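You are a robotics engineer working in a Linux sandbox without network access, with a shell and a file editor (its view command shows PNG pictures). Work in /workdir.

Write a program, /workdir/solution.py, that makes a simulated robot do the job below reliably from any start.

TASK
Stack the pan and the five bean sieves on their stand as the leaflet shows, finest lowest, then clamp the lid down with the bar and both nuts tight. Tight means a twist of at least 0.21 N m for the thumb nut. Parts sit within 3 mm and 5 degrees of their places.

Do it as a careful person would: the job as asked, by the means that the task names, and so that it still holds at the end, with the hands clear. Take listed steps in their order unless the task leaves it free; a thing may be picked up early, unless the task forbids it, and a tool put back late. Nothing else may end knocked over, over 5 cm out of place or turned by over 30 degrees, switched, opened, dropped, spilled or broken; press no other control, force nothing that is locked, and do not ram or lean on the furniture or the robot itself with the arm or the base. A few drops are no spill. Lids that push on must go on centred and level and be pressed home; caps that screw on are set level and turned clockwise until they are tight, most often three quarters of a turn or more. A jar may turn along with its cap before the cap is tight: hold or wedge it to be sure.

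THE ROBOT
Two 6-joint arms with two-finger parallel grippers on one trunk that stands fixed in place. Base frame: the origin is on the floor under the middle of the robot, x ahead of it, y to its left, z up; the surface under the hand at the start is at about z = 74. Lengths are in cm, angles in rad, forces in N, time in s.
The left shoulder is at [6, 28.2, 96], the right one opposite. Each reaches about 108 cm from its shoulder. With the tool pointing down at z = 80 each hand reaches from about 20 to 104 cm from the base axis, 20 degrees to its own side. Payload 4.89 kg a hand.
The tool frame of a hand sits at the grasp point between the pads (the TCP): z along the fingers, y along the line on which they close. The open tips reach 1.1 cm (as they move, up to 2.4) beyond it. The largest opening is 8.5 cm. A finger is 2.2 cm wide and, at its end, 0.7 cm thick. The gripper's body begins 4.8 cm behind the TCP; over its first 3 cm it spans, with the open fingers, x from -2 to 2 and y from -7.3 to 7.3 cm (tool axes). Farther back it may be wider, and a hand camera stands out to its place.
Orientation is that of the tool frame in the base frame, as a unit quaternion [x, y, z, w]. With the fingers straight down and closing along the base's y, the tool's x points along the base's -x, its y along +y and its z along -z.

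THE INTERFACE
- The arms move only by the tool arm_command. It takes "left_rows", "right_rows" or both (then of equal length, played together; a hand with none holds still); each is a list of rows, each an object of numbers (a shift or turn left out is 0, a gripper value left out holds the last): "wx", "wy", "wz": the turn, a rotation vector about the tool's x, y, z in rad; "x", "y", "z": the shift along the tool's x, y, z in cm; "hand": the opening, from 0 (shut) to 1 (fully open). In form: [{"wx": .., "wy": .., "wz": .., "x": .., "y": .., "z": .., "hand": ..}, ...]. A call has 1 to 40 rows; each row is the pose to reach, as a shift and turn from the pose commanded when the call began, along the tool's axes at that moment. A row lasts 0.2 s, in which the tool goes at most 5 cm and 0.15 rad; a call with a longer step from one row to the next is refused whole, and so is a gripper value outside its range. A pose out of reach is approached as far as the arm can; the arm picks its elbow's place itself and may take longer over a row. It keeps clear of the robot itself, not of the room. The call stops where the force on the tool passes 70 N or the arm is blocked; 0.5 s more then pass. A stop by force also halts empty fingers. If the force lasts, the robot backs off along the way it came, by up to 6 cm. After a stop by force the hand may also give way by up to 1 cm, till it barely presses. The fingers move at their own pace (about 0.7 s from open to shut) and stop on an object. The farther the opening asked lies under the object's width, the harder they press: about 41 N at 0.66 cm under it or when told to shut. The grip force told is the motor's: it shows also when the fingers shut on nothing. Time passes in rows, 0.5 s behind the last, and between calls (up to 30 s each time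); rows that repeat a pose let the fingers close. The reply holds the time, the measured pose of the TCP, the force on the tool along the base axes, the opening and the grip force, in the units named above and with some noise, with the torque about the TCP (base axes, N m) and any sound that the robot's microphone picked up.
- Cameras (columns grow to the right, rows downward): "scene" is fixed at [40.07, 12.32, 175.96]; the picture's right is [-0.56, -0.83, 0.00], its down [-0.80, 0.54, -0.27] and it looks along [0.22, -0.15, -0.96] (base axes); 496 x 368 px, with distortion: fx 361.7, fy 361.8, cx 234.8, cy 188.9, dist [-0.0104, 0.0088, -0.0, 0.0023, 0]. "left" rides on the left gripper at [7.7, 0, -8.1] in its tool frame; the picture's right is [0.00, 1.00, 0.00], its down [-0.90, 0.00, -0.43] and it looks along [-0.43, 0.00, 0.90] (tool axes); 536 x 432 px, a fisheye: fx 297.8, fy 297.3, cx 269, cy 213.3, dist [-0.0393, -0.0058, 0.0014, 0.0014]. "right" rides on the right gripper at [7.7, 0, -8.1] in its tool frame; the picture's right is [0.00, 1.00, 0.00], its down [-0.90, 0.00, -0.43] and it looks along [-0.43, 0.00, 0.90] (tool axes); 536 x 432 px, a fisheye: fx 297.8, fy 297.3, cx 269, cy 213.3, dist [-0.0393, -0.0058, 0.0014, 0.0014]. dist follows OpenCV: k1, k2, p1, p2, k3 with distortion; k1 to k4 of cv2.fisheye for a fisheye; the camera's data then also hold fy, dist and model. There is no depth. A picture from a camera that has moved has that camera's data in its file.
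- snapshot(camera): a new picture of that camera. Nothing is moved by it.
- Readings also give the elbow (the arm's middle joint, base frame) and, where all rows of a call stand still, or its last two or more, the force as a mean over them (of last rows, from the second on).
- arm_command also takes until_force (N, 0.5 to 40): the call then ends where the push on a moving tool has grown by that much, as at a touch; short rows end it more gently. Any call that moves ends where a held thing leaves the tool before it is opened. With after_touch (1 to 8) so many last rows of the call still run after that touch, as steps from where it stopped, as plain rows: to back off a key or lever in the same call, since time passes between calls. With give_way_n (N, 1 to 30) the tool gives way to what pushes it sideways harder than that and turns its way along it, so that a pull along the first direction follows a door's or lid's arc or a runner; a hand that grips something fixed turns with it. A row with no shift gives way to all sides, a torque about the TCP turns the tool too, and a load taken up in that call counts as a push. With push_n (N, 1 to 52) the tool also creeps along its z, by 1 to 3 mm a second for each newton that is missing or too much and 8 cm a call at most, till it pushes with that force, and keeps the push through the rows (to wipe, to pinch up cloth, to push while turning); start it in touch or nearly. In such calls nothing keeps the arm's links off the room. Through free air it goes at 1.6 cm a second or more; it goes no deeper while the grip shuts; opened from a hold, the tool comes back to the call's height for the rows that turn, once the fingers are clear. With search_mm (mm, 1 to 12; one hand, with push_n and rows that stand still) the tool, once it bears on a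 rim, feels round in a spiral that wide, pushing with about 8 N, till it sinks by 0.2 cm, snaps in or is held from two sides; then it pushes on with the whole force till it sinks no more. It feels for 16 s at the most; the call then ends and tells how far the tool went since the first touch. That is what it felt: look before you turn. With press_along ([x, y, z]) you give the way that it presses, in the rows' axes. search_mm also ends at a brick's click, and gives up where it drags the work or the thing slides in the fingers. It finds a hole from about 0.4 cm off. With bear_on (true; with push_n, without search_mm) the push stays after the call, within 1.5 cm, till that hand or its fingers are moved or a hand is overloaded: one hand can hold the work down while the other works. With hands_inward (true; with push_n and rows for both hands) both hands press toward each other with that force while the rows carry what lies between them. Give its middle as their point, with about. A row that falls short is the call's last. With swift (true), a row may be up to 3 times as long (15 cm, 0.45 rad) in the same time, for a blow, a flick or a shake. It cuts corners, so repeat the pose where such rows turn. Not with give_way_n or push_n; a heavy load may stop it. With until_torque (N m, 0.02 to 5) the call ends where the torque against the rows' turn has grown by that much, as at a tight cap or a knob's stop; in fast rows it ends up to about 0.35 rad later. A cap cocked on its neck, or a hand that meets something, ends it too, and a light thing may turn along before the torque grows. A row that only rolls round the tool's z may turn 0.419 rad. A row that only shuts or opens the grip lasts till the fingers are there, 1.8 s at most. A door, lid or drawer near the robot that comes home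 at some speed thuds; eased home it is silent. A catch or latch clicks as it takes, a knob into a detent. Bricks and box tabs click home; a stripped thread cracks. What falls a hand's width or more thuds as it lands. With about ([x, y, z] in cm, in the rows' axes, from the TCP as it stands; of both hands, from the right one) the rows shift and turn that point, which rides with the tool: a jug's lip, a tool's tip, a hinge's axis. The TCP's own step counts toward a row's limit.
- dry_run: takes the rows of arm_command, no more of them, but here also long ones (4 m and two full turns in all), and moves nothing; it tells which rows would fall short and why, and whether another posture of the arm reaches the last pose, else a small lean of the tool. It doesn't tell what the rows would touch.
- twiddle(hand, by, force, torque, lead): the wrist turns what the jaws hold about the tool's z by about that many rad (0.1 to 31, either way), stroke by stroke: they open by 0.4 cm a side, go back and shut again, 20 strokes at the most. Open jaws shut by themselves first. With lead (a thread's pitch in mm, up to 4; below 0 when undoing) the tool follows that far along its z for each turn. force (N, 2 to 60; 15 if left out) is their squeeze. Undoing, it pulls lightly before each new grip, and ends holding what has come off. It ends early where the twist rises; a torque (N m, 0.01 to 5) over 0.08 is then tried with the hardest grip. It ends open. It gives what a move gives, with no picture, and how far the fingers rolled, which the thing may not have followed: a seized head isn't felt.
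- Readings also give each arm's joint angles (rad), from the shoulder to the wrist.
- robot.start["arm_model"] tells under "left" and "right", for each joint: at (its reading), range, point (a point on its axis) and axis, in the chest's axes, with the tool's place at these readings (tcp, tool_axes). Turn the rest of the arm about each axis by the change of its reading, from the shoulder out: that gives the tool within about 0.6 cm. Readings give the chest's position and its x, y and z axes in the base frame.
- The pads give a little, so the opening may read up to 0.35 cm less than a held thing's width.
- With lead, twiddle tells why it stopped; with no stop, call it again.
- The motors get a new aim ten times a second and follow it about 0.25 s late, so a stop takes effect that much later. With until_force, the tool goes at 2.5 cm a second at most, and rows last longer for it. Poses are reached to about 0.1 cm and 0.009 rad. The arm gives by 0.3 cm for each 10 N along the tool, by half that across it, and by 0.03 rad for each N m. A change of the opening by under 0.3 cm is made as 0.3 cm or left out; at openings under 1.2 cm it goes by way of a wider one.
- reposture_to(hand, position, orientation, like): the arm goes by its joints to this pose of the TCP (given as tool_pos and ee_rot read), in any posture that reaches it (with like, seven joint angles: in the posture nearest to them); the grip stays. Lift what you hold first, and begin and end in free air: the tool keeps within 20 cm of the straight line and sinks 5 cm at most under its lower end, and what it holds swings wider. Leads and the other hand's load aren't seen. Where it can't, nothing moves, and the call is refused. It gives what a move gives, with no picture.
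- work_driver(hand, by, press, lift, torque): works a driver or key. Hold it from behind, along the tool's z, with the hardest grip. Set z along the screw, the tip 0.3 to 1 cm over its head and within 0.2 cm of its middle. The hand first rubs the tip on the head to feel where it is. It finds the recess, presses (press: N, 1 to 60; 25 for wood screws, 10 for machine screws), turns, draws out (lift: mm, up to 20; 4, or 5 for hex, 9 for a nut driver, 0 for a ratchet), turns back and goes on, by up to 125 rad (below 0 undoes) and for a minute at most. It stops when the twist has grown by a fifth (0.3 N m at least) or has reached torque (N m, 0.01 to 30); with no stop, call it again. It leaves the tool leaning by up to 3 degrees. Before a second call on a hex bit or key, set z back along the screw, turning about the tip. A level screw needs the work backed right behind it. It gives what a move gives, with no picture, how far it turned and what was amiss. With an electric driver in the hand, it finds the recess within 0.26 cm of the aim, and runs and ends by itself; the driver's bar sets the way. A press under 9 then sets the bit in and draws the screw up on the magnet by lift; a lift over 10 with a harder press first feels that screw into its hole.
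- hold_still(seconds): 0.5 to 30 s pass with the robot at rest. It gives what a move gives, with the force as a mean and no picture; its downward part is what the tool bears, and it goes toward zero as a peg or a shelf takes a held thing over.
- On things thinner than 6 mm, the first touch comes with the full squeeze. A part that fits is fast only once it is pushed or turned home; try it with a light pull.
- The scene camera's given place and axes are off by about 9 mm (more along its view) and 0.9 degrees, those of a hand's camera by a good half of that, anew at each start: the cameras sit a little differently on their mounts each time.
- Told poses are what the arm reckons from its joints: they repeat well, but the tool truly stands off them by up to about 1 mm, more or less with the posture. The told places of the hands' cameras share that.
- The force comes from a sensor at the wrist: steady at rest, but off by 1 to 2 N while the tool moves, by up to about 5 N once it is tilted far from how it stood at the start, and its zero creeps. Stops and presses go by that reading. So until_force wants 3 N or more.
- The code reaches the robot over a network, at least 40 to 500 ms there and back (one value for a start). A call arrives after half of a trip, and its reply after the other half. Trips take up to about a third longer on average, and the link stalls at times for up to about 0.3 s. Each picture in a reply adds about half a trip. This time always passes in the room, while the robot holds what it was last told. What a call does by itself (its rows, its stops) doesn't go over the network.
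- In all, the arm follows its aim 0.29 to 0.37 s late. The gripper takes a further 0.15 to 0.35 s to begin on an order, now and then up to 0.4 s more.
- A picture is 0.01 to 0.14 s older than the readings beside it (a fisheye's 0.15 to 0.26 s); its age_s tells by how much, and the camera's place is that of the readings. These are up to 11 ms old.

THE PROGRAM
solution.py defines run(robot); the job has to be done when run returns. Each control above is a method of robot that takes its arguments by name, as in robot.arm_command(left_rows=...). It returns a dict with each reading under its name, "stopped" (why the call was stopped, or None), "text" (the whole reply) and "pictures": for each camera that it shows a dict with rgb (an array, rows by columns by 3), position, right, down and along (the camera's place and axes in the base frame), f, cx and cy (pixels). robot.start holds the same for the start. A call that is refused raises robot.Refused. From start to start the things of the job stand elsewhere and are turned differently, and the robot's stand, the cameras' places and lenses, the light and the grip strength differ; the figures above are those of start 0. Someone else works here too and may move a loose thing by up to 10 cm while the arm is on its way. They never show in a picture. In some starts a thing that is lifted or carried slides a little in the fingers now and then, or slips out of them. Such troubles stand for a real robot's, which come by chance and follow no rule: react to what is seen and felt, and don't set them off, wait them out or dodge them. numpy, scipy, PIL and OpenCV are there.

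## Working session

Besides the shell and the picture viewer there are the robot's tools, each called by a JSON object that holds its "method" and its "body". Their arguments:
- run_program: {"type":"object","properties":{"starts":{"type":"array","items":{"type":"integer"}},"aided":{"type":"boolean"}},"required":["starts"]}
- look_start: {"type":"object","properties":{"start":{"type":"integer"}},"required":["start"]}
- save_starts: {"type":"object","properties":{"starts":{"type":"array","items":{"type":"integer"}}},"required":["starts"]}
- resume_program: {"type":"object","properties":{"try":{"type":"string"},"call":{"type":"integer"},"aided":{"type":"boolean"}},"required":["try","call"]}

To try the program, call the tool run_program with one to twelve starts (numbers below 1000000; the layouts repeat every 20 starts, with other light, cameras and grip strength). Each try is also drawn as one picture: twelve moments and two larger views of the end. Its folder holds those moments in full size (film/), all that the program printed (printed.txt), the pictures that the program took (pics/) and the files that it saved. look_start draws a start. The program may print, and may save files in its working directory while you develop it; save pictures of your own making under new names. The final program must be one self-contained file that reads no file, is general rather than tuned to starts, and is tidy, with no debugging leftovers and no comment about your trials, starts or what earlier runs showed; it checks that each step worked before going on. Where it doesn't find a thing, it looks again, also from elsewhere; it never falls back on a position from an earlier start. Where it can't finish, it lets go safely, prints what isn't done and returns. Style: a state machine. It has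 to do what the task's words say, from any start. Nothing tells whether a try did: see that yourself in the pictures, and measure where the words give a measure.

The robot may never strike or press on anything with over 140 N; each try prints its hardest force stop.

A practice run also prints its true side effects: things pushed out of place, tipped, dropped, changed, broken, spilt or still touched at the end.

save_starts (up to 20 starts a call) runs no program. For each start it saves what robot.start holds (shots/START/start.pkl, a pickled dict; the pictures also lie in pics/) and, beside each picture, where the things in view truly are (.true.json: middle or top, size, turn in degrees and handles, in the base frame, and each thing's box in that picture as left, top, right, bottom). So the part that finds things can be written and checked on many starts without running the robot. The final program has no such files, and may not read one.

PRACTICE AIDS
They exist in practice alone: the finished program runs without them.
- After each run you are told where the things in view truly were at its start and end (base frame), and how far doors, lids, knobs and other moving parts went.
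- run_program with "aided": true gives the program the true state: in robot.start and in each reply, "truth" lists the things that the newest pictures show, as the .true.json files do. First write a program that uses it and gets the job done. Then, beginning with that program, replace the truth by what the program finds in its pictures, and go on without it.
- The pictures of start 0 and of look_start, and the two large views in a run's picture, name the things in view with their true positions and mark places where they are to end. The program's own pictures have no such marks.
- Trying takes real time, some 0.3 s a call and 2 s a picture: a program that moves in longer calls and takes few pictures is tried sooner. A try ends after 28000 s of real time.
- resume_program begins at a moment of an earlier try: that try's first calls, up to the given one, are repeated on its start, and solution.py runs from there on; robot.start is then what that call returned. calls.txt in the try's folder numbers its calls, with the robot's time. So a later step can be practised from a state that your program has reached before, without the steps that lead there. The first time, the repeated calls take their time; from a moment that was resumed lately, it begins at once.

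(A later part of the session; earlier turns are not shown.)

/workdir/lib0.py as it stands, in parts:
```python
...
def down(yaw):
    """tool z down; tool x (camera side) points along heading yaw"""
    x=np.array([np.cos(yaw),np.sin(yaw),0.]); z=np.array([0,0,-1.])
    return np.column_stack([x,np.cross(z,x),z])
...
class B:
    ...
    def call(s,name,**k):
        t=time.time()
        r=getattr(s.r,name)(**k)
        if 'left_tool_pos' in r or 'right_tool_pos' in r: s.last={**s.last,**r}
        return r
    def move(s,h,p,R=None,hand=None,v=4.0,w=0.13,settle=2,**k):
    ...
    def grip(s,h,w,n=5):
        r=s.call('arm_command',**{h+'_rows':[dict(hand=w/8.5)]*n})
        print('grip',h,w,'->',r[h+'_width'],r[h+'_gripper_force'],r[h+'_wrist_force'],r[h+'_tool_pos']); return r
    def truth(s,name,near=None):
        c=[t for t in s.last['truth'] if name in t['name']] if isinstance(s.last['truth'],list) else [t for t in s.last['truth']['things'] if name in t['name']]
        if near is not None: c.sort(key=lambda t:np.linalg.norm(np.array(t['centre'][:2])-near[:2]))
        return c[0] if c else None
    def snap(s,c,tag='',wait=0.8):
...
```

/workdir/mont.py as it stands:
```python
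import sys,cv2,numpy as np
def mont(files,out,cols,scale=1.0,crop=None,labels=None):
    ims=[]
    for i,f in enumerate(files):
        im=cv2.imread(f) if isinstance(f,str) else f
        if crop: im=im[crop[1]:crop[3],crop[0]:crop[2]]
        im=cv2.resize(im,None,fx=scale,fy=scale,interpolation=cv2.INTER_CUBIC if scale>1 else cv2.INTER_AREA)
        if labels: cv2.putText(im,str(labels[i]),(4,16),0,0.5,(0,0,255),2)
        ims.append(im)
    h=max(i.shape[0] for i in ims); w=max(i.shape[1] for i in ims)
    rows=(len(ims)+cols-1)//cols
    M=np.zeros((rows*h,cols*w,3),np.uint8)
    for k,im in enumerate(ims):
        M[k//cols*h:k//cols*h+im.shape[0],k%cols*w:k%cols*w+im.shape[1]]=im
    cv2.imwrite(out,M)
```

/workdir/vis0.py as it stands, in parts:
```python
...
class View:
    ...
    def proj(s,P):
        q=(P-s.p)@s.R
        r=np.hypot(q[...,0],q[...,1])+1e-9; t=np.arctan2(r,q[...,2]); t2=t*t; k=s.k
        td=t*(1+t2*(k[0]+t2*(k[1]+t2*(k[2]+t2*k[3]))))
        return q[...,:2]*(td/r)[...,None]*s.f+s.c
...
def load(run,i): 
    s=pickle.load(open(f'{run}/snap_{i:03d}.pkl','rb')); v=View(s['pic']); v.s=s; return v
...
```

View /workdir/v/a.png

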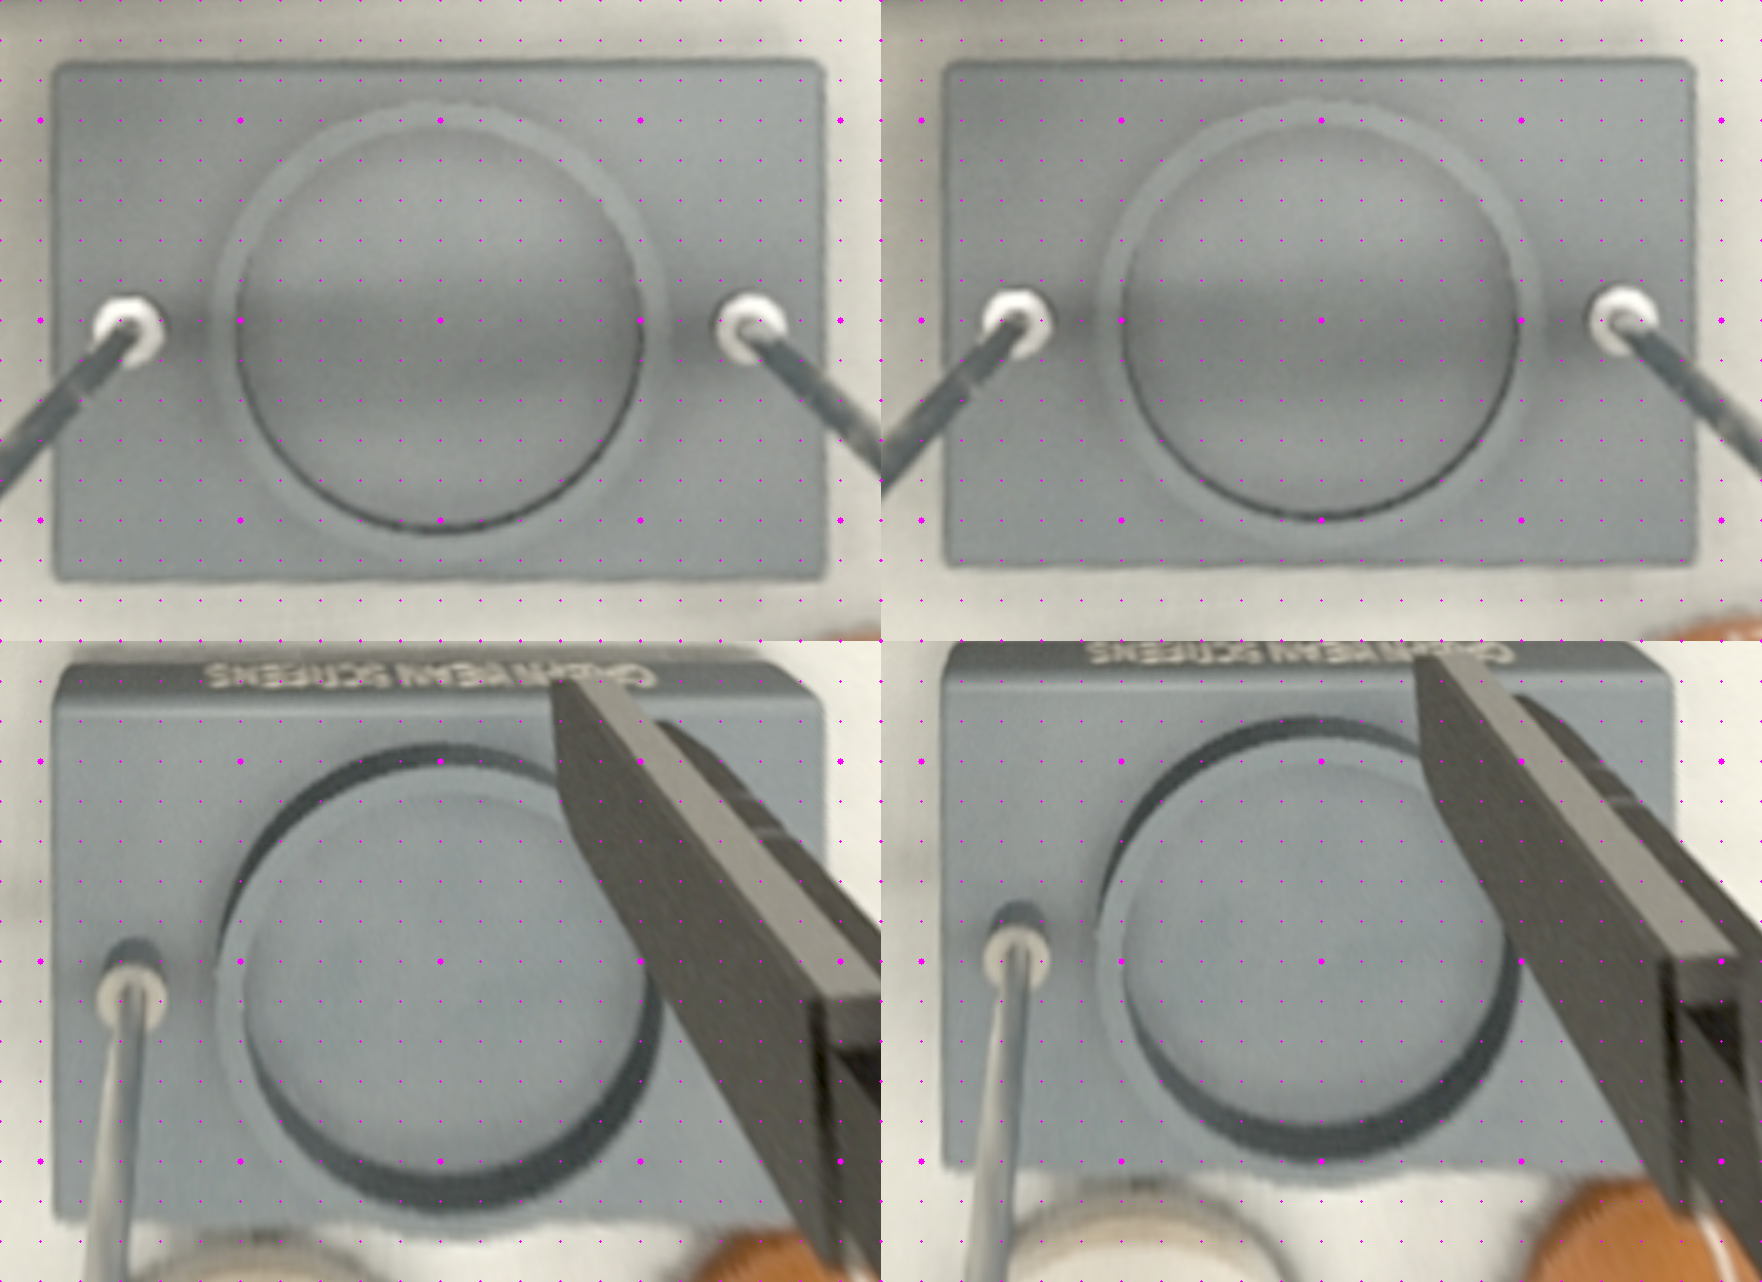

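View /workdir/v/b.png

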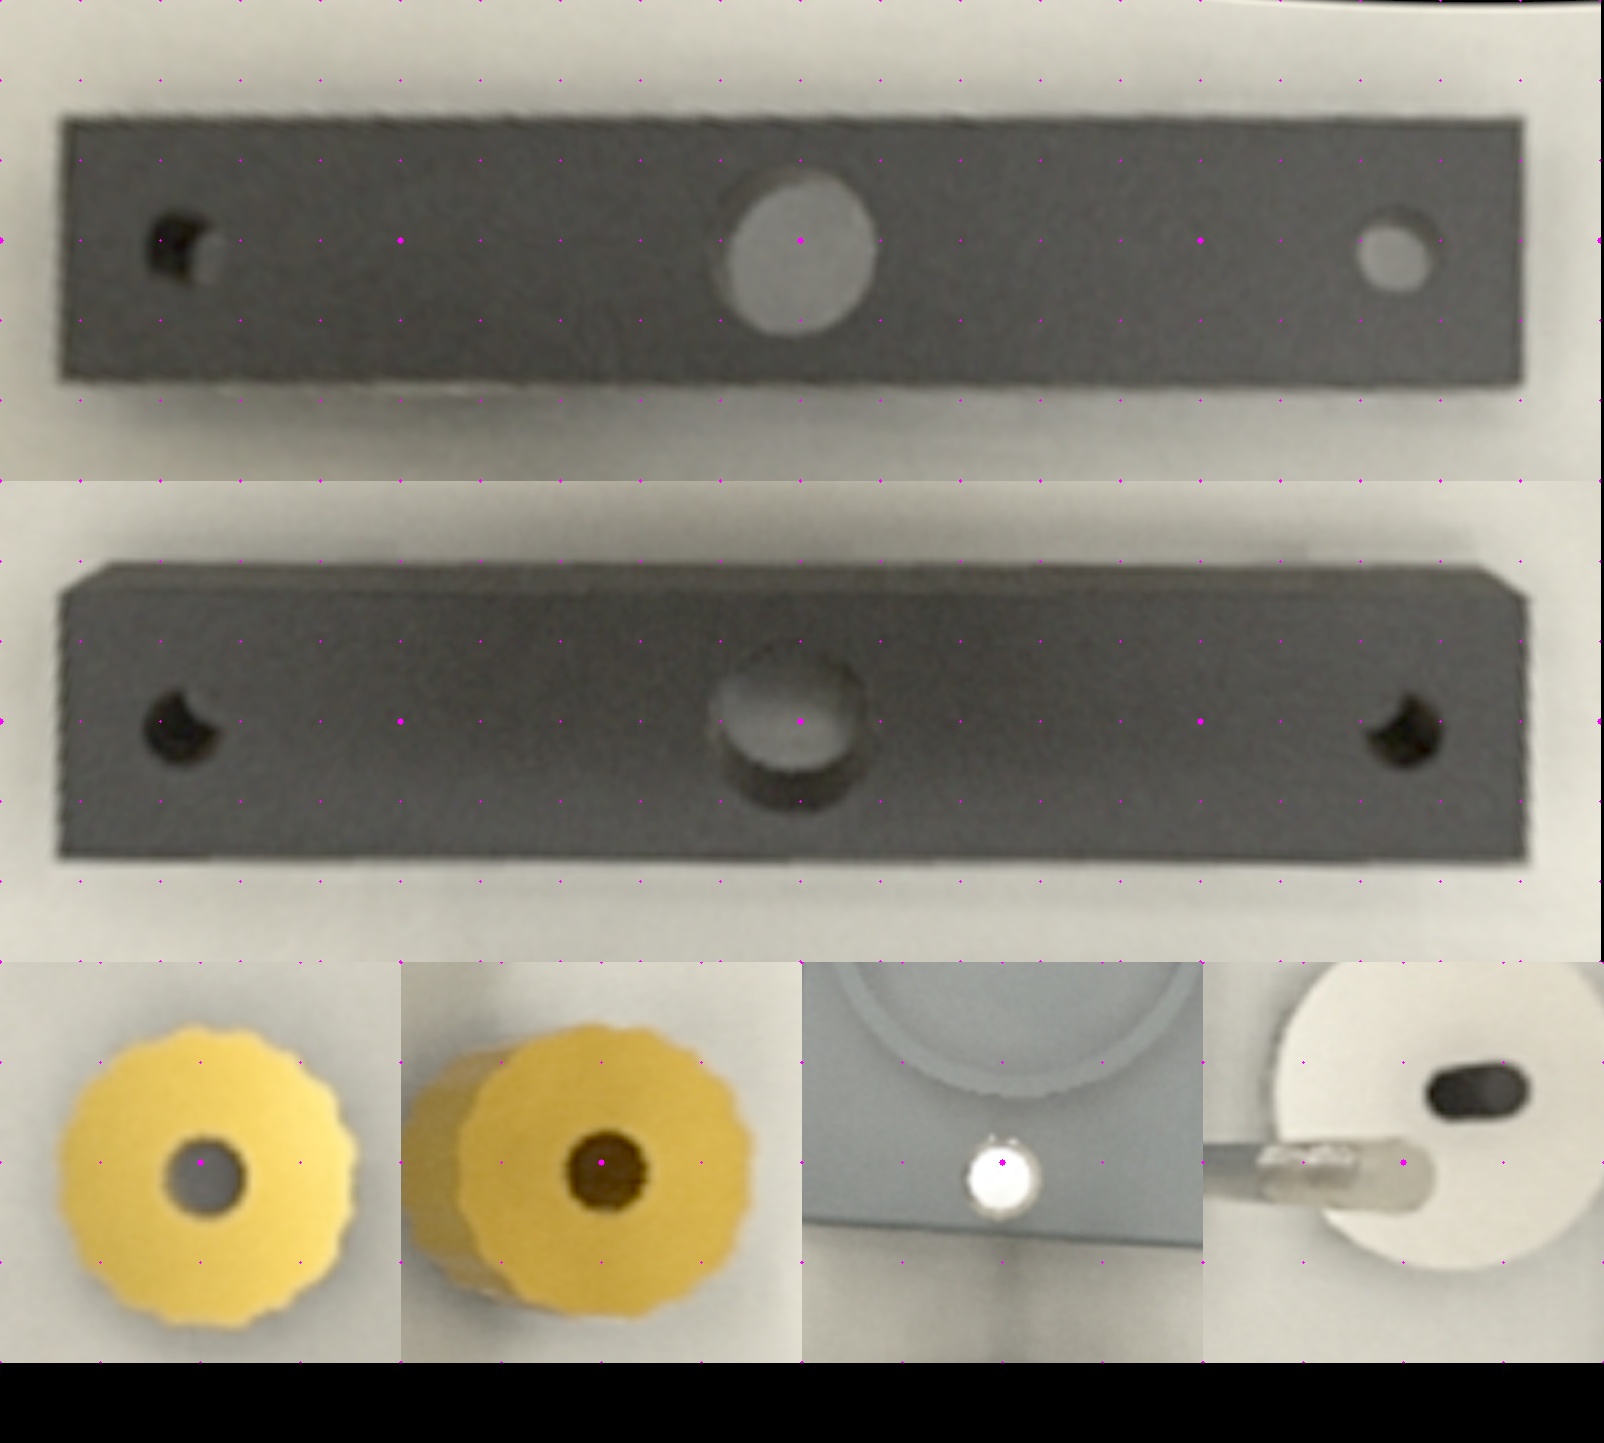

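View /workdir/runs/004_start0/film.png

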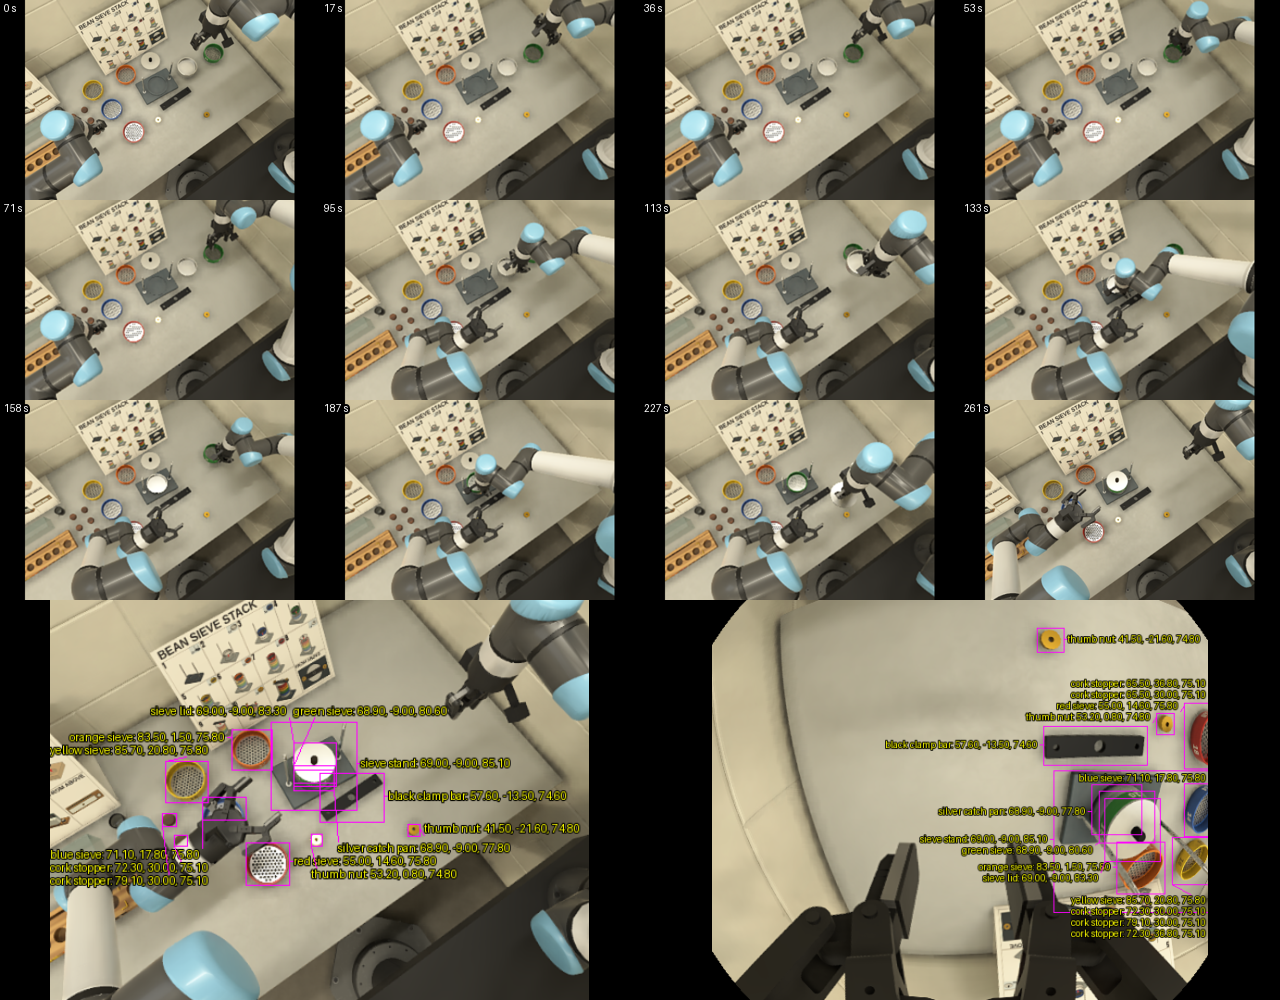

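```bash
cd /workdir; python3 - <<'E'
from vis0 import *
from mont import *
ims=[]
for i in [0,2,7,8,11,13,15,16]:
    s=pickle.load(open(f'shots/{i}/start.pkl','rb'))
    v=View(s['pictures']['right'])
    a,b=np.meshgrid(np.arange(50,-90,-.3),np.arange(130,10,-.3))
    P=np.stack([b,a,74+0*a],-1); u=v.proj(P).astype('f')
    im=cv2.remap(v.rgb[...,::-1].copy(),u[...,0],u[...,1],cv2.INTER_LINEAR)
    for x in range(10,131,10):
        for y in range(-90,51,10): cv2.circle(im,(int((50-y)/.3),int((130-x)/.3)),3 if (x%50==0 and y%50==0) else 1,(255,0,255),-1)
    ims.append(im)
mont(ims,'v/a.png',4,labels=[0,2,7,8,11,13,15,16])
E
```

```text
(no output)
```

View /workdir/v/a.png

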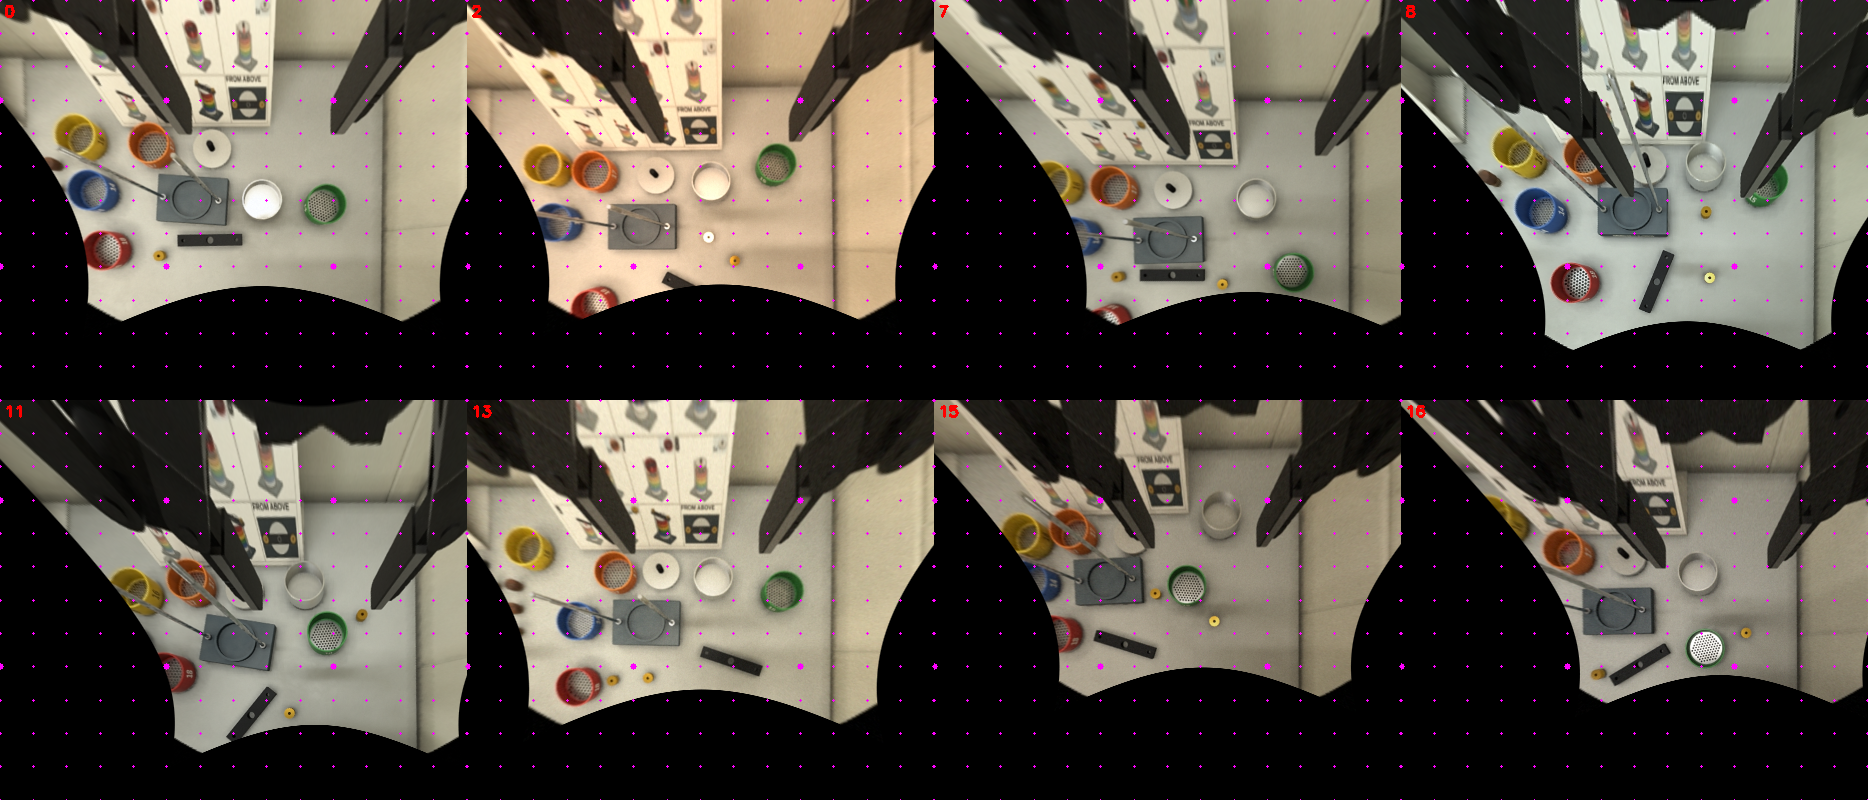

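```bash
cd /workdir; cat lib0.py > solution.py; cat >> solution.py <<'E'
def run(robot):
    b=B(robot); pi=np.pi
    yaw=np.radians(86); vv=np.array([-np.sin(yaw),np.cos(yaw),0]); uu=np.array([np.cos(yaw),np.sin(yaw),0]); s=np.array([69,-9,0.])
    park={'left':[50,42,108],'right':[50,-40,108]}
    b.move('left',park['left'],down(pi))
    for k,(name,h,c) in enumerate([('pan','right',[68.4,-28.6]),('blue','left',[71.1,17.8]),('green','right',[67.2,-45.9]),('yellow','left',[85.7,20.8]),('orange','left',[83.5,1.5]),('red','left',[55,14.6])]):
        a=pi/2 if name!='orange' else pi
        g=np.r_[c,78.0]-5.2*down(a)[:,1]*(1 if name!='orange' else -1)
        b.move(h,g+[0,0,26],down(a),hand=2.2/8.5); b.move(h,g+[0,0,8]); b.snap(h,'pre '+name); print(b.truth(name))
        b.move(h,g,v=2); b.grip(h,0); b.move(h,g+[0,0,5]); b.snap(h,'lift '+name); b.move(h,g+[0,0,26])
        a=yaw if name!='orange' else yaw+pi
        b.move(h,s+5.2*vv+[0,0,104],down(a)); b.snap(h,'over '+name); z=80+2.8*k
        b.move(h,s+5.2*vv+[0,0,z+5]); b.snap(h,'near '+name)
        b.move(h,s+5.2*vv+[0,0,z+1.5])
        r=b.move(h,s+5.2*vv+[0,0,z-.5],v=0.3,until_force=5)
        b.grip(h,2.2); b.move(h,s+5.2*vv+[0,0,z+8]); b.snap(h,'after '+name); print(b.truth(name))
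        b.move(h,s+5.2*vv+[0,0,105])
        if name not in('yellow','orange'): b.move(h,park[h],down(pi))
    h='right'
    g=np.array([83.5,-14.5,78.1])
    b.move(h,g+[0,0,26],down(pi),hand=4/8.5); b.move(h,g+[0,0,12],down(pi*1.25),v=2); b.snap(h,'pre lid')
    b.move(h,g,v=2); b.grip(h,0); b.move(h,g+[0,0,5]); b.snap(h,'lift lid'); b.move(h,g+[0,0,26])
    b.move(h,s+[0,0,104],down(yaw+pi/2)); b.snap(h,'over lid'); b.move(h,s+[0,0,99]); b.snap(h,'near lid')
    r=b.move(h,s+[0,0,96],v=0.3,until_force=5); b.snap(h,'down lid'); print(b.truth('lid'))
    b.grip(h,4); b.move(h,s+[0,0,104]); b.snap(h,'after lid'); print(b.truth('lid'))
    print('BAR')
    g=np.array([57.6,-13.5,76.5]); a=np.radians(91)
    b.move(h,g+[0,0,28],down(a),hand=5.5/8.5); b.move(h,g+[0,0,8]); b.snap(h,'pre bar')
    b.move(h,g,v=2); b.grip(h,0); b.snap(h,'grip bar'); b.move(h,g+[0,0,5]); b.snap(h,'lift bar'); b.move(h,g+[0,0,28])
    b.move(h,s-5*vv*-1+[0,0,102],down(yaw)); b.snap(h,'beside bar')
    b.move(h,s+[0,0,104],down(yaw)); b.snap(h,'over bar'); b.move(h,s+[0,0,100]); b.snap(h,'near bar'); print(b.truth('bar'),b.truth('stand'))
    r=b.move(h,s+[0,0,96],v=0.3,until_force=5); print(r['text']); b.snap(h,'down bar'); print(b.truth('bar'))
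    b.grip(h,5.5); b.move(h,s+[0,0,104]); b.snap(h,'after bar'); print(b.truth('bar'))
    print('NUT')
    for c,sg,tq in (([41.5,-21.6],-1,0.3),([53.2,0.8],1,0.3)):
        g=np.r_[c,76.8]; t=s+sg*7.6*uu
        b.move(h,g+[0,0,28],down(pi),hand=5/8.5); b.move(h,g+[0,0,8]); b.snap(h,'pre nut')
        b.move(h,g,v=2); b.grip(h,0); b.move(h,g+[0,0,5]); b.snap(h,'lift nut'); b.move(h,g+[0,0,28])
        b.move(h,t+[5,0,102],down(pi)); b.snap(h,'beside nut')
        b.move(h,t+[0,0,104],down(pi)); b.snap(h,'over nut'); b.move(h,t+[0,0,100.5]); b.snap(h,'near nut'); print(b.truth('nut',t))
        r=b.move(h,t+[0,0,97.5],v=0.3,until_force=5); print(r['text']); b.snap(h,'down nut'); print(b.truth('nut',t))
        for i in range(4):
            r=b.call('twiddle',hand=h,by=20,force=15,torque=tq,lead=1.25); print(r['text']); b.snap(h,'tw nut'); print(b.truth('nut',t),b.truth('stand'))
            if 'tight' in r['text'] or 'twist' in r['text']: break
        b.grip(h,5); b.move(h,t+[0,0,104]); b.move(h,t+[0,0,104],down(pi));b.snap(h,'after nut'); print(b.truth('nut',t))
    b.move(h,park[h],down(pi))
E
```

```text
(no output)
```

{"method": "run_program", "body": {"starts": [0], "aided": true}}

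```text
start 0: the program ran to its end; ended at 846 s after 273 calls; force stops 0; side effects: none; picture: runs/005_start0/film.png
truly, at the start (base frame, cm): sieve stand middle [69.0, -9.0, 85.1], turned -94.0 degrees; silver catch pan middle [68.4, -28.6, 75.8], turned -66.0 degrees; blue sieve middle [71.1, 17.8, 75.8], turned -76.0 degrees; green sieve middle [67.2, -45.9, 75.8], turned 7.0 degrees; yellow sieve middle [85.7, 20.8, 75.8], turned 83.0 degrees; orange sieve middle [83.5, 1.5, 75.8], turned -90.0 degrees; red sieve middle [55.0, 14.6, 75.8], turned 119.0 degrees; sieve lid middle [83.5, -14.5, 75.7], turned 90.0 degrees; black clamp bar middle [57.6, -13.5, 74.6], turned -89.0 degrees; thumb nut middle [53.2, 0.8, 74.8], turned -151.0 degrees; thumb nut middle [41.5, -21.6, 74.8], turned 88.0 degrees; cork stopper middle [65.5, 30.0, 75.1], turned 90.0 degrees; cork stopper middle [65.5, 36.8, 75.1], turned 90.0 degrees; cork stopper middle [72.3, 30.0, 75.1], turned 90.0 degrees; cork stopper middle [72.3, 36.8, 75.1], turned 90.0 degrees; cork stopper middle [79.1, 30.0, 75.1], turned 90.0 degrees
truly, at the end (base frame, cm): sieve stand middle [69.0, -9.0, 85.1], turned -94.0 degrees; silver catch pan middle [69.0, -9.0, 77.8], turned -70.0 degrees; blue sieve middle [68.9, -9.0, 80.6], turned -80.0 degrees; green sieve middle [68.9, -9.0, 83.4], turned 2.0 degrees; yellow sieve middle [69.0, -9.0, 86.2], turned 78.0 degrees; orange sieve middle [69.0, -9.0, 89.0], turned -4.0 degrees; red sieve middle [69.0, -9.0, 91.8], turned 115.0 degrees; sieve lid middle [69.1, -9.0, 94.6], turned 41.0 degrees; black clamp bar middle [69.1, -9.1, 94.9], turned -94.0 degrees; thumb nut middle [69.6, -1.4, 96.9], turned -84.0 degrees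; thumb nut middle [68.5, -16.6, 95.9], turned 151.0 degrees; cork stopper middle [65.5, 36.8, 75.1], turned 90.0 degrees; cork stopper middle [65.5, 30.0, 75.1], turned 90.0 degrees; cork stopper middle [72.3, 36.8, 75.1], turned 90.0 degrees; cork stopper middle [72.3, 30.0, 75.1], turned 90.0 degrees; oak display block middle [69.5, 60.2, 75.6], turned -90.0 degrees
1.567, -0.319]
left_elbow: [-0.09, 39.29, 138.0]
right_tool_pos: [69.53, -1.4, 100.17]
right_ee_rot: [-0.423, 0.906, 0.004, 0.002]
right_wrist_force: [0.0, -0.1, 0.5]
right_torque: [0.01, -0.03, 0.0]
right_width: 0.0
right_gripper_force: 30.8
right_joint angles: [0.387, 0.637, 0.0, 1.082, 1.724, 1.562, -0.485]
right_elbow: [29.2, -31.8, 130.1]
chest position: [-0.02, 0.01, 96.0]
chest axes: [[1.0, 0.0, 0.0001], [0.0, 1.0, -0.0001], [-0.0001, 0.0001, 1.0]]
fingers rolled: 3.142
strokes: 2
stopped: the grip shut on nothing
snap 63 tw nut
{'name': 'thumb nut', 'centre': [69.6, -1.4, 96.9], 'size': [3.0, 3.0, 1.6], 'yaw': -86.0, 'tilt': 2, 'foot_top_z': [96.0, 97.7]} {'name': 'sieve stand', 'centre': [69.0, -9.0, 85.1], 'size': [19.6, 13.2, 22.3], 'yaw': -94.0, 'tilt': 0, 'foot_top_z': [74.0, 96.3]}
clock: 830.3
left_tool_pos: [50.26, 42.04, 107.94]
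left_ee_rot: [0.004, 1.0, -0.002, 0.001]
left_wrist_force: [-0.2, -1.3, 1.0]
left_mean force: [-0.12, -1.4, 0.9]
left_torque: [0.19, -0.02, -0.02]
left_width: 2.21
left_gripper_force: 0.1
left_joint angles: [-0.311, -0.155, 0.0, 1.876, 1.719, 1.567, -0.319]
left_elbow: [-0.09, 39.29, 138.0]
right_tool_pos: [69.52, -1.39, 100.18]
right_ee_rot: [-0.423, 0.906, 0.004, 0.002]
right_wrist_force: [-0.1, -0.5, 0.6]
right_mean force: [-0.08, -0.37, 0.52]
right_torque: [0.04, -0.06, -0.01]
right_width: 0.0
right_gripper_force: 30.2
right_joint angles: [0.387, 0.637, 0.0, 1.08, 1.723, 1.564, -0.485]
right_elbow: [29.2, -31.8, 130.1]
chest position: [-0.01, 0.0, 96.0]
chest axes: [[1.0, 0.0, 0.0], [0.0, 1.0, 0.0], [0.0, 0.0, 1.0]]
fingers rolled: 0.0
strokes: 0
stopped: the jaws are shut, and hold nothing
snap 64 tw nut
{'name': 'thumb nut', 'centre': [69.6, -1.4, 96.9], 'size': [3.0, 3.0, 1.6], 'yaw': -86.0, 'tilt': 2, 'foot_top_z': [96.0, 97.7]} {'name': 'sieve stand', 'centre': [69.0, -9.0, 85.1], 'size': [19.6, 13.2, 22.3], 'yaw': -94.0, 'tilt': 0, 'foot_top_z': [74.0, 96.3]}
grip right 5 -> 5.04 0.0 [-0.1, -0.2, 0.1] [69.52, -1.4, 100.12]
move right [ 69.53  -1.42 104.  ] -> [ 69.52  -1.38 104.03] rot err 0.000 None F [-0.3, -0.5, -0.7] w 5.04 [] t 836.1
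move right [ 69.53  -1.42 104.  ] -> [ 69.55  -1.43 104.03] rot err 0.004 None F [-0.3, -0.4, 0.0] w 5.04 [] t 839.5
snap 65 after nut
{'name': 'thumb nut', 'centre': [69.6, -1.4, 96.9], 'size': [3.0, 3.0, 1.6], 'yaw': -84.0, 'tilt': 4, 'foot_top_z': [96.0, 97.8]}
move right [ 50 -40 108] -> [ 49.98 -39.99 108.11] rot err 0.003 None F [-0.1, 0.4, -0.2] w 5.04 [] t 845.7
```

```bash
cd /workdir; sed -n '/^BAR/,$p' runs/005_start0/printed.txt | grep -v "^left_\|^chest\|elbow\|joint\|_rot"  | cut -c1-230 | sed "s/'size': \[[^]]*\], //g"; grep -B100 "^BAR" runs/005_start0/printed.txt | grep "lid'" ; grep -n "twiddle" runs/005_start0/calls.txt
```

```text
BAR
move right [ 57.6 -13.5 104.5] -> [ 57.58 -13.47 104.4 ] rot err 0.004 None F [0.2, -0.2, 0.1] w 5.49 [] t 318.6
move right [ 57.6 -13.5  84.5] -> [ 57.67 -13.47  84.56] rot err 0.000 None F [0.1, -0.3, 0.3] w 5.49 [] t 321.5
snap 36 pre bar
move right [ 57.6 -13.5  76.5] -> [ 57.6  -13.44  76.49] rot err 0.000 None F [-0.2, -0.2, 0.3] w 5.49 [] t 325.7
grip right 0 -> 3.39 40.8 [-0.2, -0.2, 0.4] [57.61, -13.45, 76.5]
snap 37 grip bar
move right [ 57.6 -13.5  81.5] -> [ 57.57 -13.54  81.51] rot err 0.004 None F [-0.5, 0.0, -1.7] w 3.39 [] t 331.1
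snap 38 lift bar
move right [ 57.6 -13.5 104.5] -> [ 57.67 -13.52 104.49] rot err 0.000 None F [-0.3, -0.4, -1.6] w 3.39 [] t 335.7
move right [ 64.01  -8.65 102.  ] -> [ 63.97  -8.66 101.96] rot err 0.003 None F [-0.5, -0.5, -1.8] w 3.39 [] t 337.7
snap 39 beside bar
move right [ 69.  -9. 104.] -> [ 68.99  -8.99 104.01] rot err 0.004 None F [-0.5, -0.4, -1.6] w 3.39 [] t 341.1
snap 40 over bar
move right [ 69.  -9. 100.] -> [ 69.01  -9.02 100.02] rot err 0.000 None F [0.1, -0.2, -1.2] w 3.39 [] t 344.3
snap 41 near bar
{'name': 'black clamp bar', 'centre': [69.0, -9.1, 98.1], 'yaw': -94.0, 'tilt': 0, 'foot_top_z': [97.5, 98.7]} {'name': 'sieve stand', 'centre': [69.0, -9.0, 85.1], 'yaw': -94.
move right [69. -9. 96.] -> [69.03 -8.98 96.51] rot err 0.004 stopped in row 20 (right hand): the force on the tool changed by as much as was asked; the commanded pose now lies on the row's line, as far along as the tool got F [-0
clock: 350.5
right_tool_pos: [69.03, -8.98, 96.51]
right_wrist_force: [-0.2, -0.5, 0.9]
right_torque: [0.06, -0.04, 0.02]
right_width: 3.39
right_gripper_force: 40.4
stopped in row 20 (right hand): the force on the tool changed by as much as was asked; the commanded pose now lies on the row's line, as far along as the tool got
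snap 42 down bar
{'name': 'black clamp bar', 'centre': [69.0, -9.1, 94.6], 'yaw': -94.0, 'tilt': 0, 'foot_top_z': [94.0, 95.2]}
grip right 5.5 -> 5.57 0.1 [-0.2, -0.5, 0.5] [69.03, -8.98, 96.51]
move right [ 69.  -9. 104.] -> [ 68.94  -9.02 103.99] rot err 0.000 None F [-0.4, -0.6, -0.2] w 5.57 [] t 356.1
snap 43 after bar
{'name': 'black clamp bar', 'centre': [69.0, -9.1, 94.6], 'yaw': -94.0, 'tilt': 0, 'foot_top_z': [94.0, 95.2]}
NUT
move right [ 41.5 -21.6 104.8] -> [ 41.46 -21.52 104.82] rot err 0.007 None F [-0.2, -0.4, 0.0] w 5.04 [] t 362.7
move right [ 41.5 -21.6  84.8] -> [ 41.45 -21.6   84.81] rot err 0.000 None F [-0.2, -0.3, 0.8] w 5.04 [] t 365.5
snap 44 pre nut
move right [ 41.5 -21.6  76.8] -> [ 41.55 -21.59  76.84] rot err 0.000 None F [0.1, -0.3, 0.0] w 5.04 [] t 369.7
grip right 0 -> 3.0 40.1 [-0.3, -0.4, 0.1] [41.55, -21.59, 76.83]
move right [ 41.5 -21.6  81.8] -> [ 41.5  -21.59  81.8 ] rot err 0.000 None F [-0.2, -0.4, -1.0] w 3.0 [] t 373.7
snap 45 lift nut
move right [ 41.5 -21.6 104.8] -> [ 41.53 -21.64 104.79] rot err 0.000 None F [-0.2, -0.3, -0.7] w 3.0 [] t 378.3
move right [ 73.47 -16.58 102.  ] -> [ 73.47 -16.42 101.91] rot err 0.006 None F [-0.4, -0.4, -0.8] w 3.0 [] t 382.1
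snap 46 beside nut
move right [ 68.47 -16.58 104.  ] -> [ 68.45 -16.57 104.03] rot err 0.007 None F [0.3, -0.5, -0.8] w 3.0 [] t 385.5
snap 47 over nut
move right [ 68.47 -16.58 100.5 ] -> [ 68.47 -16.57 100.56] rot err 0.000 None F [-0.1, -0.2, 0.0] w 3.0 [] t 388.7
snap 48 near nut
{'name': 'thumb nut', 'centre': [68.5, -16.6, 98.5], 'yaw': 88.0, 'tilt': 1, 'foot_top_z': [97.7, 99.3]}
move right [ 68.47 -16.58  97.5 ] -> [ 68.48 -16.57  98.81] rot err 0.002 stopped in row 12 (right hand): the force on the tool changed by as much as was asked; the commanded pose now lies on the row's line, as far along as the to
clock: 393.3
right_tool_pos: [68.48, -16.57, 98.81]
right_wrist_force: [0.3, 0.1, 1.2]
right_torque: [0.01, -0.03, 0.02]
right_width: 3.0
right_gripper_force: 40.9
stopped in row 12 (right hand): the force on the tool changed by as much as was asked; the commanded pose now lies on the row's line, as far along as the tool got
snap 49 down nut
{'name': 'thumb nut', 'centre': [68.5, -16.6, 96.7], 'yaw': 88.0, 'tilt': 0, 'foot_top_z': [95.9, 97.5]}
clock: 463.6
right_tool_pos: [68.48, -16.56, 98.47]
right_wrist_force: [-0.2, -0.4, 0.0]
right_mean force: [-0.03, -0.52, 0.15]
right_torque: [0.06, -0.05, 0.0]
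right_width: 4.48
right_gripper_force: 0.0
fingers rolled: 18.151
strokes: 7
snap 50 tw nut
{'name': 'thumb nut', 'centre': [68.5, -16.6, 96.4], 'yaw': 128.0, 'tilt': 0, 'foot_top_z': [95.6, 97.2]} {'name': 'sieve stand', 'centre': [69.0, -9.0, 85.1], 'yaw': -94.0, 'ti
clock: 532.7
right_tool_pos: [68.47, -16.57, 98.3]
right_wrist_force: [0.1, -0.4, 0.1]
right_mean force: [0.05, -0.28, -0.07]
right_torque: [0.06, 0.0, -0.01]
right_width: 4.48
right_gripper_force: 0.0
fingers rolled: 15.708
strokes: 6
snap 51 tw nut
{'name': 'thumb nut', 'centre': [68.5, -16.6, 96.1], 'yaw': -52.0, 'tilt': 0, 'foot_top_z': [95.3, 96.9]} {'name': 'sieve stand', 'centre': [69.0, -9.0, 85.1], 'yaw': -94.0, 'ti
clock: 597.5
right_tool_pos: [68.5, -16.62, 98.33]
right_wrist_force: [0.0, -0.3, 0.4]
right_mean force: [-0.11, -0.34, 0.31]
right_torque: [0.03, 0.0, 0.0]
right_width: 4.51
right_gripper_force: 0.0
fingers rolled: 8.046
strokes: 6
snap 52 tw nut
{'name': 'thumb nut', 'centre': [68.5, -16.6, 95.9], 'yaw': 162.0, 'tilt': 0, 'foot_top_z': [95.1, 96.7]} {'name': 'sieve stand', 'centre': [69.0, -9.0, 85.1], 'yaw': -94.0, 'ti
clock: 612.3
right_tool_pos: [68.47, -16.64, 98.33]
right_wrist_force: [0.0, -0.2, 0.4]
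right_mean force: [-0.04, -0.22, 0.37]
right_torque: [0.04, 0.0, -0.01]
right_width: 4.37
right_gripper_force: 0.1
fingers rolled: 0.14
strokes: 2
stopped: the twist at the wrist rose to the torque asked for
snap 53 tw nut
{'name': 'thumb nut', 'centre': [68.5, -16.6, 95.9], 'yaw': 151.0, 'tilt': 0, 'foot_top_z': [95.1, 96.7]} {'name': 'sieve stand', 'centre': [69.0, -9.0, 85.1], 'yaw': -94.0, 'ti
grip right 5 -> 5.07 0.0 [0.0, -0.1, 0.4] [68.47, -16.64, 98.33]
move right [ 68.47 -16.58 104.  ] -> [ 68.48 -16.63 104.01] rot err 0.000 None F [0.1, -0.5, -0.1] w 5.07 [] t 617.8
move right [ 68.47 -16.58 104.  ] -> [ 68.47 -16.56 104.01] rot err 0.006 None F [-0.2, -0.3, 0.2] w 5.07 [] t 621.5
snap 54 after nut
{'name': 'thumb nut', 'centre': [68.5, -16.6, 95.9], 'yaw': 151.0, 'tilt': 0, 'foot_top_z': [95.1, 96.7]}
move right [ 53.2   0.8 104.8] -> [ 53.17   0.84 104.68] rot err 0.004 None F [0.2, -0.5, 0.0] w 5.07 [] t 626.0
move right [53.2  0.8 84.8] -> [53.2   0.7  84.79] rot err 0.000 None F [0.3, -0.2, 0.4] w 5.04 [] t 628.9
snap 55 pre nut
move right [53.2  0.8 76.8] -> [53.22  0.75 76.81] rot err 0.000 None F [0.2, -0.7, 0.5] w 5.04 [] t 633.1
grip right 0 -> 3.0 41.4 [-0.2, -0.8, 0.8] [53.21, 0.74, 76.83]
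move right [53.2  0.8 81.8] -> [53.22  0.8  81.82] rot err 0.002 None F [0.3, -0.2, -1.0] w 3.0 [] t 637.0
snap 56 lift nut
move right [ 53.2   0.8 104.8] -> [ 53.18   0.89 104.76] rot err 0.000 None F [0.3, -0.5, -1.0] w 3.0 [] t 641.7
move right [ 74.53  -1.42 102.  ] -> [ 74.53  -1.5  102.03] rot err 0.007 None F [-0.2, -0.7, -0.8] w 3.0 [] t 644.7
snap 57 beside nut
move right [ 69.53  -1.42 104.  ] -> [ 69.53  -1.41 103.95] rot err 0.004 None F [0.0, -0.3, -0.7] w 3.0 [] t 648.1
snap 58 over nut
move right [ 69.53  -1.42 100.5 ] -> [ 69.57  -1.45 100.56] rot err 0.000 None F [0.3, -0.3, -0.2] w 3.0 [] t 651.2
snap 59 near nut
{'name': 'thumb nut', 'centre': [69.7, -1.5, 98.5], 'yaw': -151.0, 'tilt': 1, 'foot_top_z': [97.7, 99.3]}
move right [69.53 -1.42 97.5 ] -> [69.51 -1.38 98.92] rot err 0.000 stopped in row 11 (right hand): the force on the tool changed by as much as was asked; the commanded pose now lies on the row's line, as far along as the tool got
clock: 655.7
right_tool_pos: [69.51, -1.38, 98.92]
right_wrist_force: [0.1, -0.3, 0.3]
right_torque: [0.04, 0.01, 0.02]
right_width: 3.0
right_gripper_force: 40.8
stopped in row 11 (right hand): the force on the tool changed by as much as was asked; the commanded pose now lies on the row's line, as far along as the tool got
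snap 60 down nut
{'name': 'thumb nut', 'centre': [69.6, -1.4, 96.9], 'yaw': -151.0, 'tilt': 1, 'foot_top_z': [96.1, 97.7]}
clock: 726.6
right_tool_pos: [69.49, -1.39, 99.34]
right_wrist_force: [0.0, -0.1, 0.0]
right_mean force: [0.17, -0.16, 0.36]
right_torque: [0.0, 0.0, 0.0]
right_width: 4.48
right_gripper_force: 0.1
fingers rolled: 17.977
strokes: 7
snap 61 tw nut
{'name': 'thumb nut', 'centre': [69.5, -1.5, 96.8], 'yaw': -101.0, 'tilt': 4, 'foot_top_z': [95.9, 97.7]} {'name': 'sieve stand', 'centre': [69.0, -9.0, 85.1], 'yaw': -94.0, 'ti
clock: 795.3
right_tool_pos: [69.54, -1.35, 99.75]
right_wrist_force: [0.4, -0.1, 0.0]
right_mean force: [0.33, -0.2, 0.25]
right_torque: [0.01, 0.04, 0.0]
right_width: 4.51
right_gripper_force: 0.1
fingers rolled: 15.708
strokes: 6
snap 62 tw nut
{'name': 'thumb nut', 'centre': [69.5, -1.5, 96.9], 'yaw': 96.0, 'tilt': 4, 'foot_top_z': [95.9, 97.8]} {'name': 'sieve stand', 'centre': [69.0, -9.0, 85.1], 'yaw': -94.0, 'tilt
clock: 826.4
right_tool_pos: [69.53, -1.4, 100.17]
right_wrist_force: [0.0, -0.1, 0.5]
right_torque: [0.01, -0.03, 0.0]
right_width: 0.0
right_gripper_force: 30.8
fingers rolled: 3.142
strokes: 2
stopped: the grip shut on nothing
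snap 63 tw nut
{'name': 'thumb nut', 'centre': [69.6, -1.4, 96.9], 'yaw': -86.0, 'tilt': 2, 'foot_top_z': [96.0, 97.7]} {'name': 'sieve stand', 'centre': [69.0, -9.0, 85.1], 'yaw': -94.0, 'til
clock: 830.3
right_tool_pos: [69.52, -1.39, 100.18]
right_wrist_force: [-0.1, -0.5, 0.6]
right_mean force: [-0.08, -0.37, 0.52]
right_torque: [0.04, -0.06, -0.01]
right_width: 0.0
right_gripper_force: 30.2
fingers rolled: 0.0
strokes: 0
stopped: the jaws are shut, and hold nothing
snap 64 tw nut
{'name': 'thumb nut', 'centre': [69.6, -1.4, 96.9], 'yaw': -86.0, 'tilt': 2, 'foot_top_z': [96.0, 97.7]} {'name': 'sieve stand', 'centre': [69.0, -9.0, 85.1], 'yaw': -94.0, 'til
grip right 5 -> 5.04 0.0 [-0.1, -0.2, 0.1] [69.52, -1.4, 100.12]
move right [ 69.53  -1.42 104.  ] -> [ 69.52  -1.38 104.03] rot err 0.000 None F [-0.3, -0.5, -0.7] w 5.04 [] t 836.1
move right [ 69.53  -1.42 104.  ] -> [ 69.55  -1.43 104.03] rot err 0.004 None F [-0.3, -0.4, 0.0] w 5.04 [] t 839.5
snap 65 after nut
{'name': 'thumb nut', 'centre': [69.6, -1.4, 96.9], 'yaw': -84.0, 'tilt': 4, 'foot_top_z': [96.0, 97.8]}
move right [ 50 -40 108] -> [ 49.98 -39.99 108.11] rot err 0.003 None F [-0.1, 0.4, -0.2] w 5.04 [] t 845.7
{'name': 'sieve lid', 'centre': [69.0, -9.0, 94.5], 'size': [10.7, 10.7, 3.5], 'yaw': 41.0, 'tilt': 0, 'foot_top_z': [92.8, 96.3]}
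{'name': 'sieve lid', 'centre': [69.0, -9.0, 94.5], 'size': [10.7, 10.7, 3.5], 'yaw': 41.0, 'tilt': 0, 'foot_top_z': [92.8, 96.3]}
217:217 463.6 s twiddle
220:220 532.7 s twiddle
223:223 597.5 s twiddle
226:226 612.3 s twiddle
256:256 726.6 s twiddle
259:259 795.3 s twiddle
262:262 826.4 s twiddle
265:265 830.3 s twiddle
```

```bash
cd /workdir; ls -la --time-style=full-iso runs/005_start0 | sed -n '2,12p'; ls -la --time-style=full-iso solution.py runs/004_start0/solution.py runs/004_start0/film.png v/a.png;  python3 -c "
from mont import *
d='runs/005_start0/snap_%03d.png'
l=[33,35,36,38,39,40,41,43,45,46,47,48]
mont([d%i for i in l],'v/a.png',4,labels=l,scale=0.9)
l=[49,50,53,54,57,58,59,60,65,27,28,29]
mont([d%i for i in l],'v/b.png',4,labels=l,scale=0.9)
"
```

```text
drwxr-xr-x 4 agent agent    4096 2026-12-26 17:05:18.602616248 +0000 .
drwxr-xr-x 6 agent agent    4096 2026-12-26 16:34:02.446537114 +0000 ..
-rw-r--r-- 1 agent agent    6097 1970-01-01 00:00:00.000000000 +0000 calls.txt
drwxr-xr-x 2 agent agent    4096 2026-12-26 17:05:18.570616246 +0000 film
-rw-r--r-- 1 agent agent 1414266 1970-01-01 00:00:00.000000000 +0000 film.png
drwxr-xr-x 2 agent agent    4096 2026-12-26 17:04:28.704689743 +0000 pics
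-rw-r--r-- 1 agent agent   31288 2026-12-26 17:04:34.999952315 +0000 printed.txt
-rw-r--r-- 1 agent agent  698589 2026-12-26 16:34:16.247671103 +0000 snap_000.pkl
-rw-r--r-- 1 agent agent  303548 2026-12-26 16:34:16.258537697 +0000 snap_000.png
-rw-r--r-- 1 agent agent  698590 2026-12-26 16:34:27.550538173 +0000 snap_001.pkl
-rw-r--r-- 1 agent agent  296141 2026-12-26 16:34:27.562538174 +0000 snap_001.png
-rw-r--r-- 1 agent agent 1417830 1970-01-01 00:00:00.000000000 +0000 runs/004_start0/film.png
-rw-r--r-- 1 agent agent    6513 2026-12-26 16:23:31.938789488 +0000 runs/004_start0/solution.py
-rw-r--r-- 1 agent agent    6624 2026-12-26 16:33:23.622535477 +0000 solution.py
-rw-r--r-- 1 agent agent 1599370 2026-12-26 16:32:27.346533103 +0000 v/a.png
```

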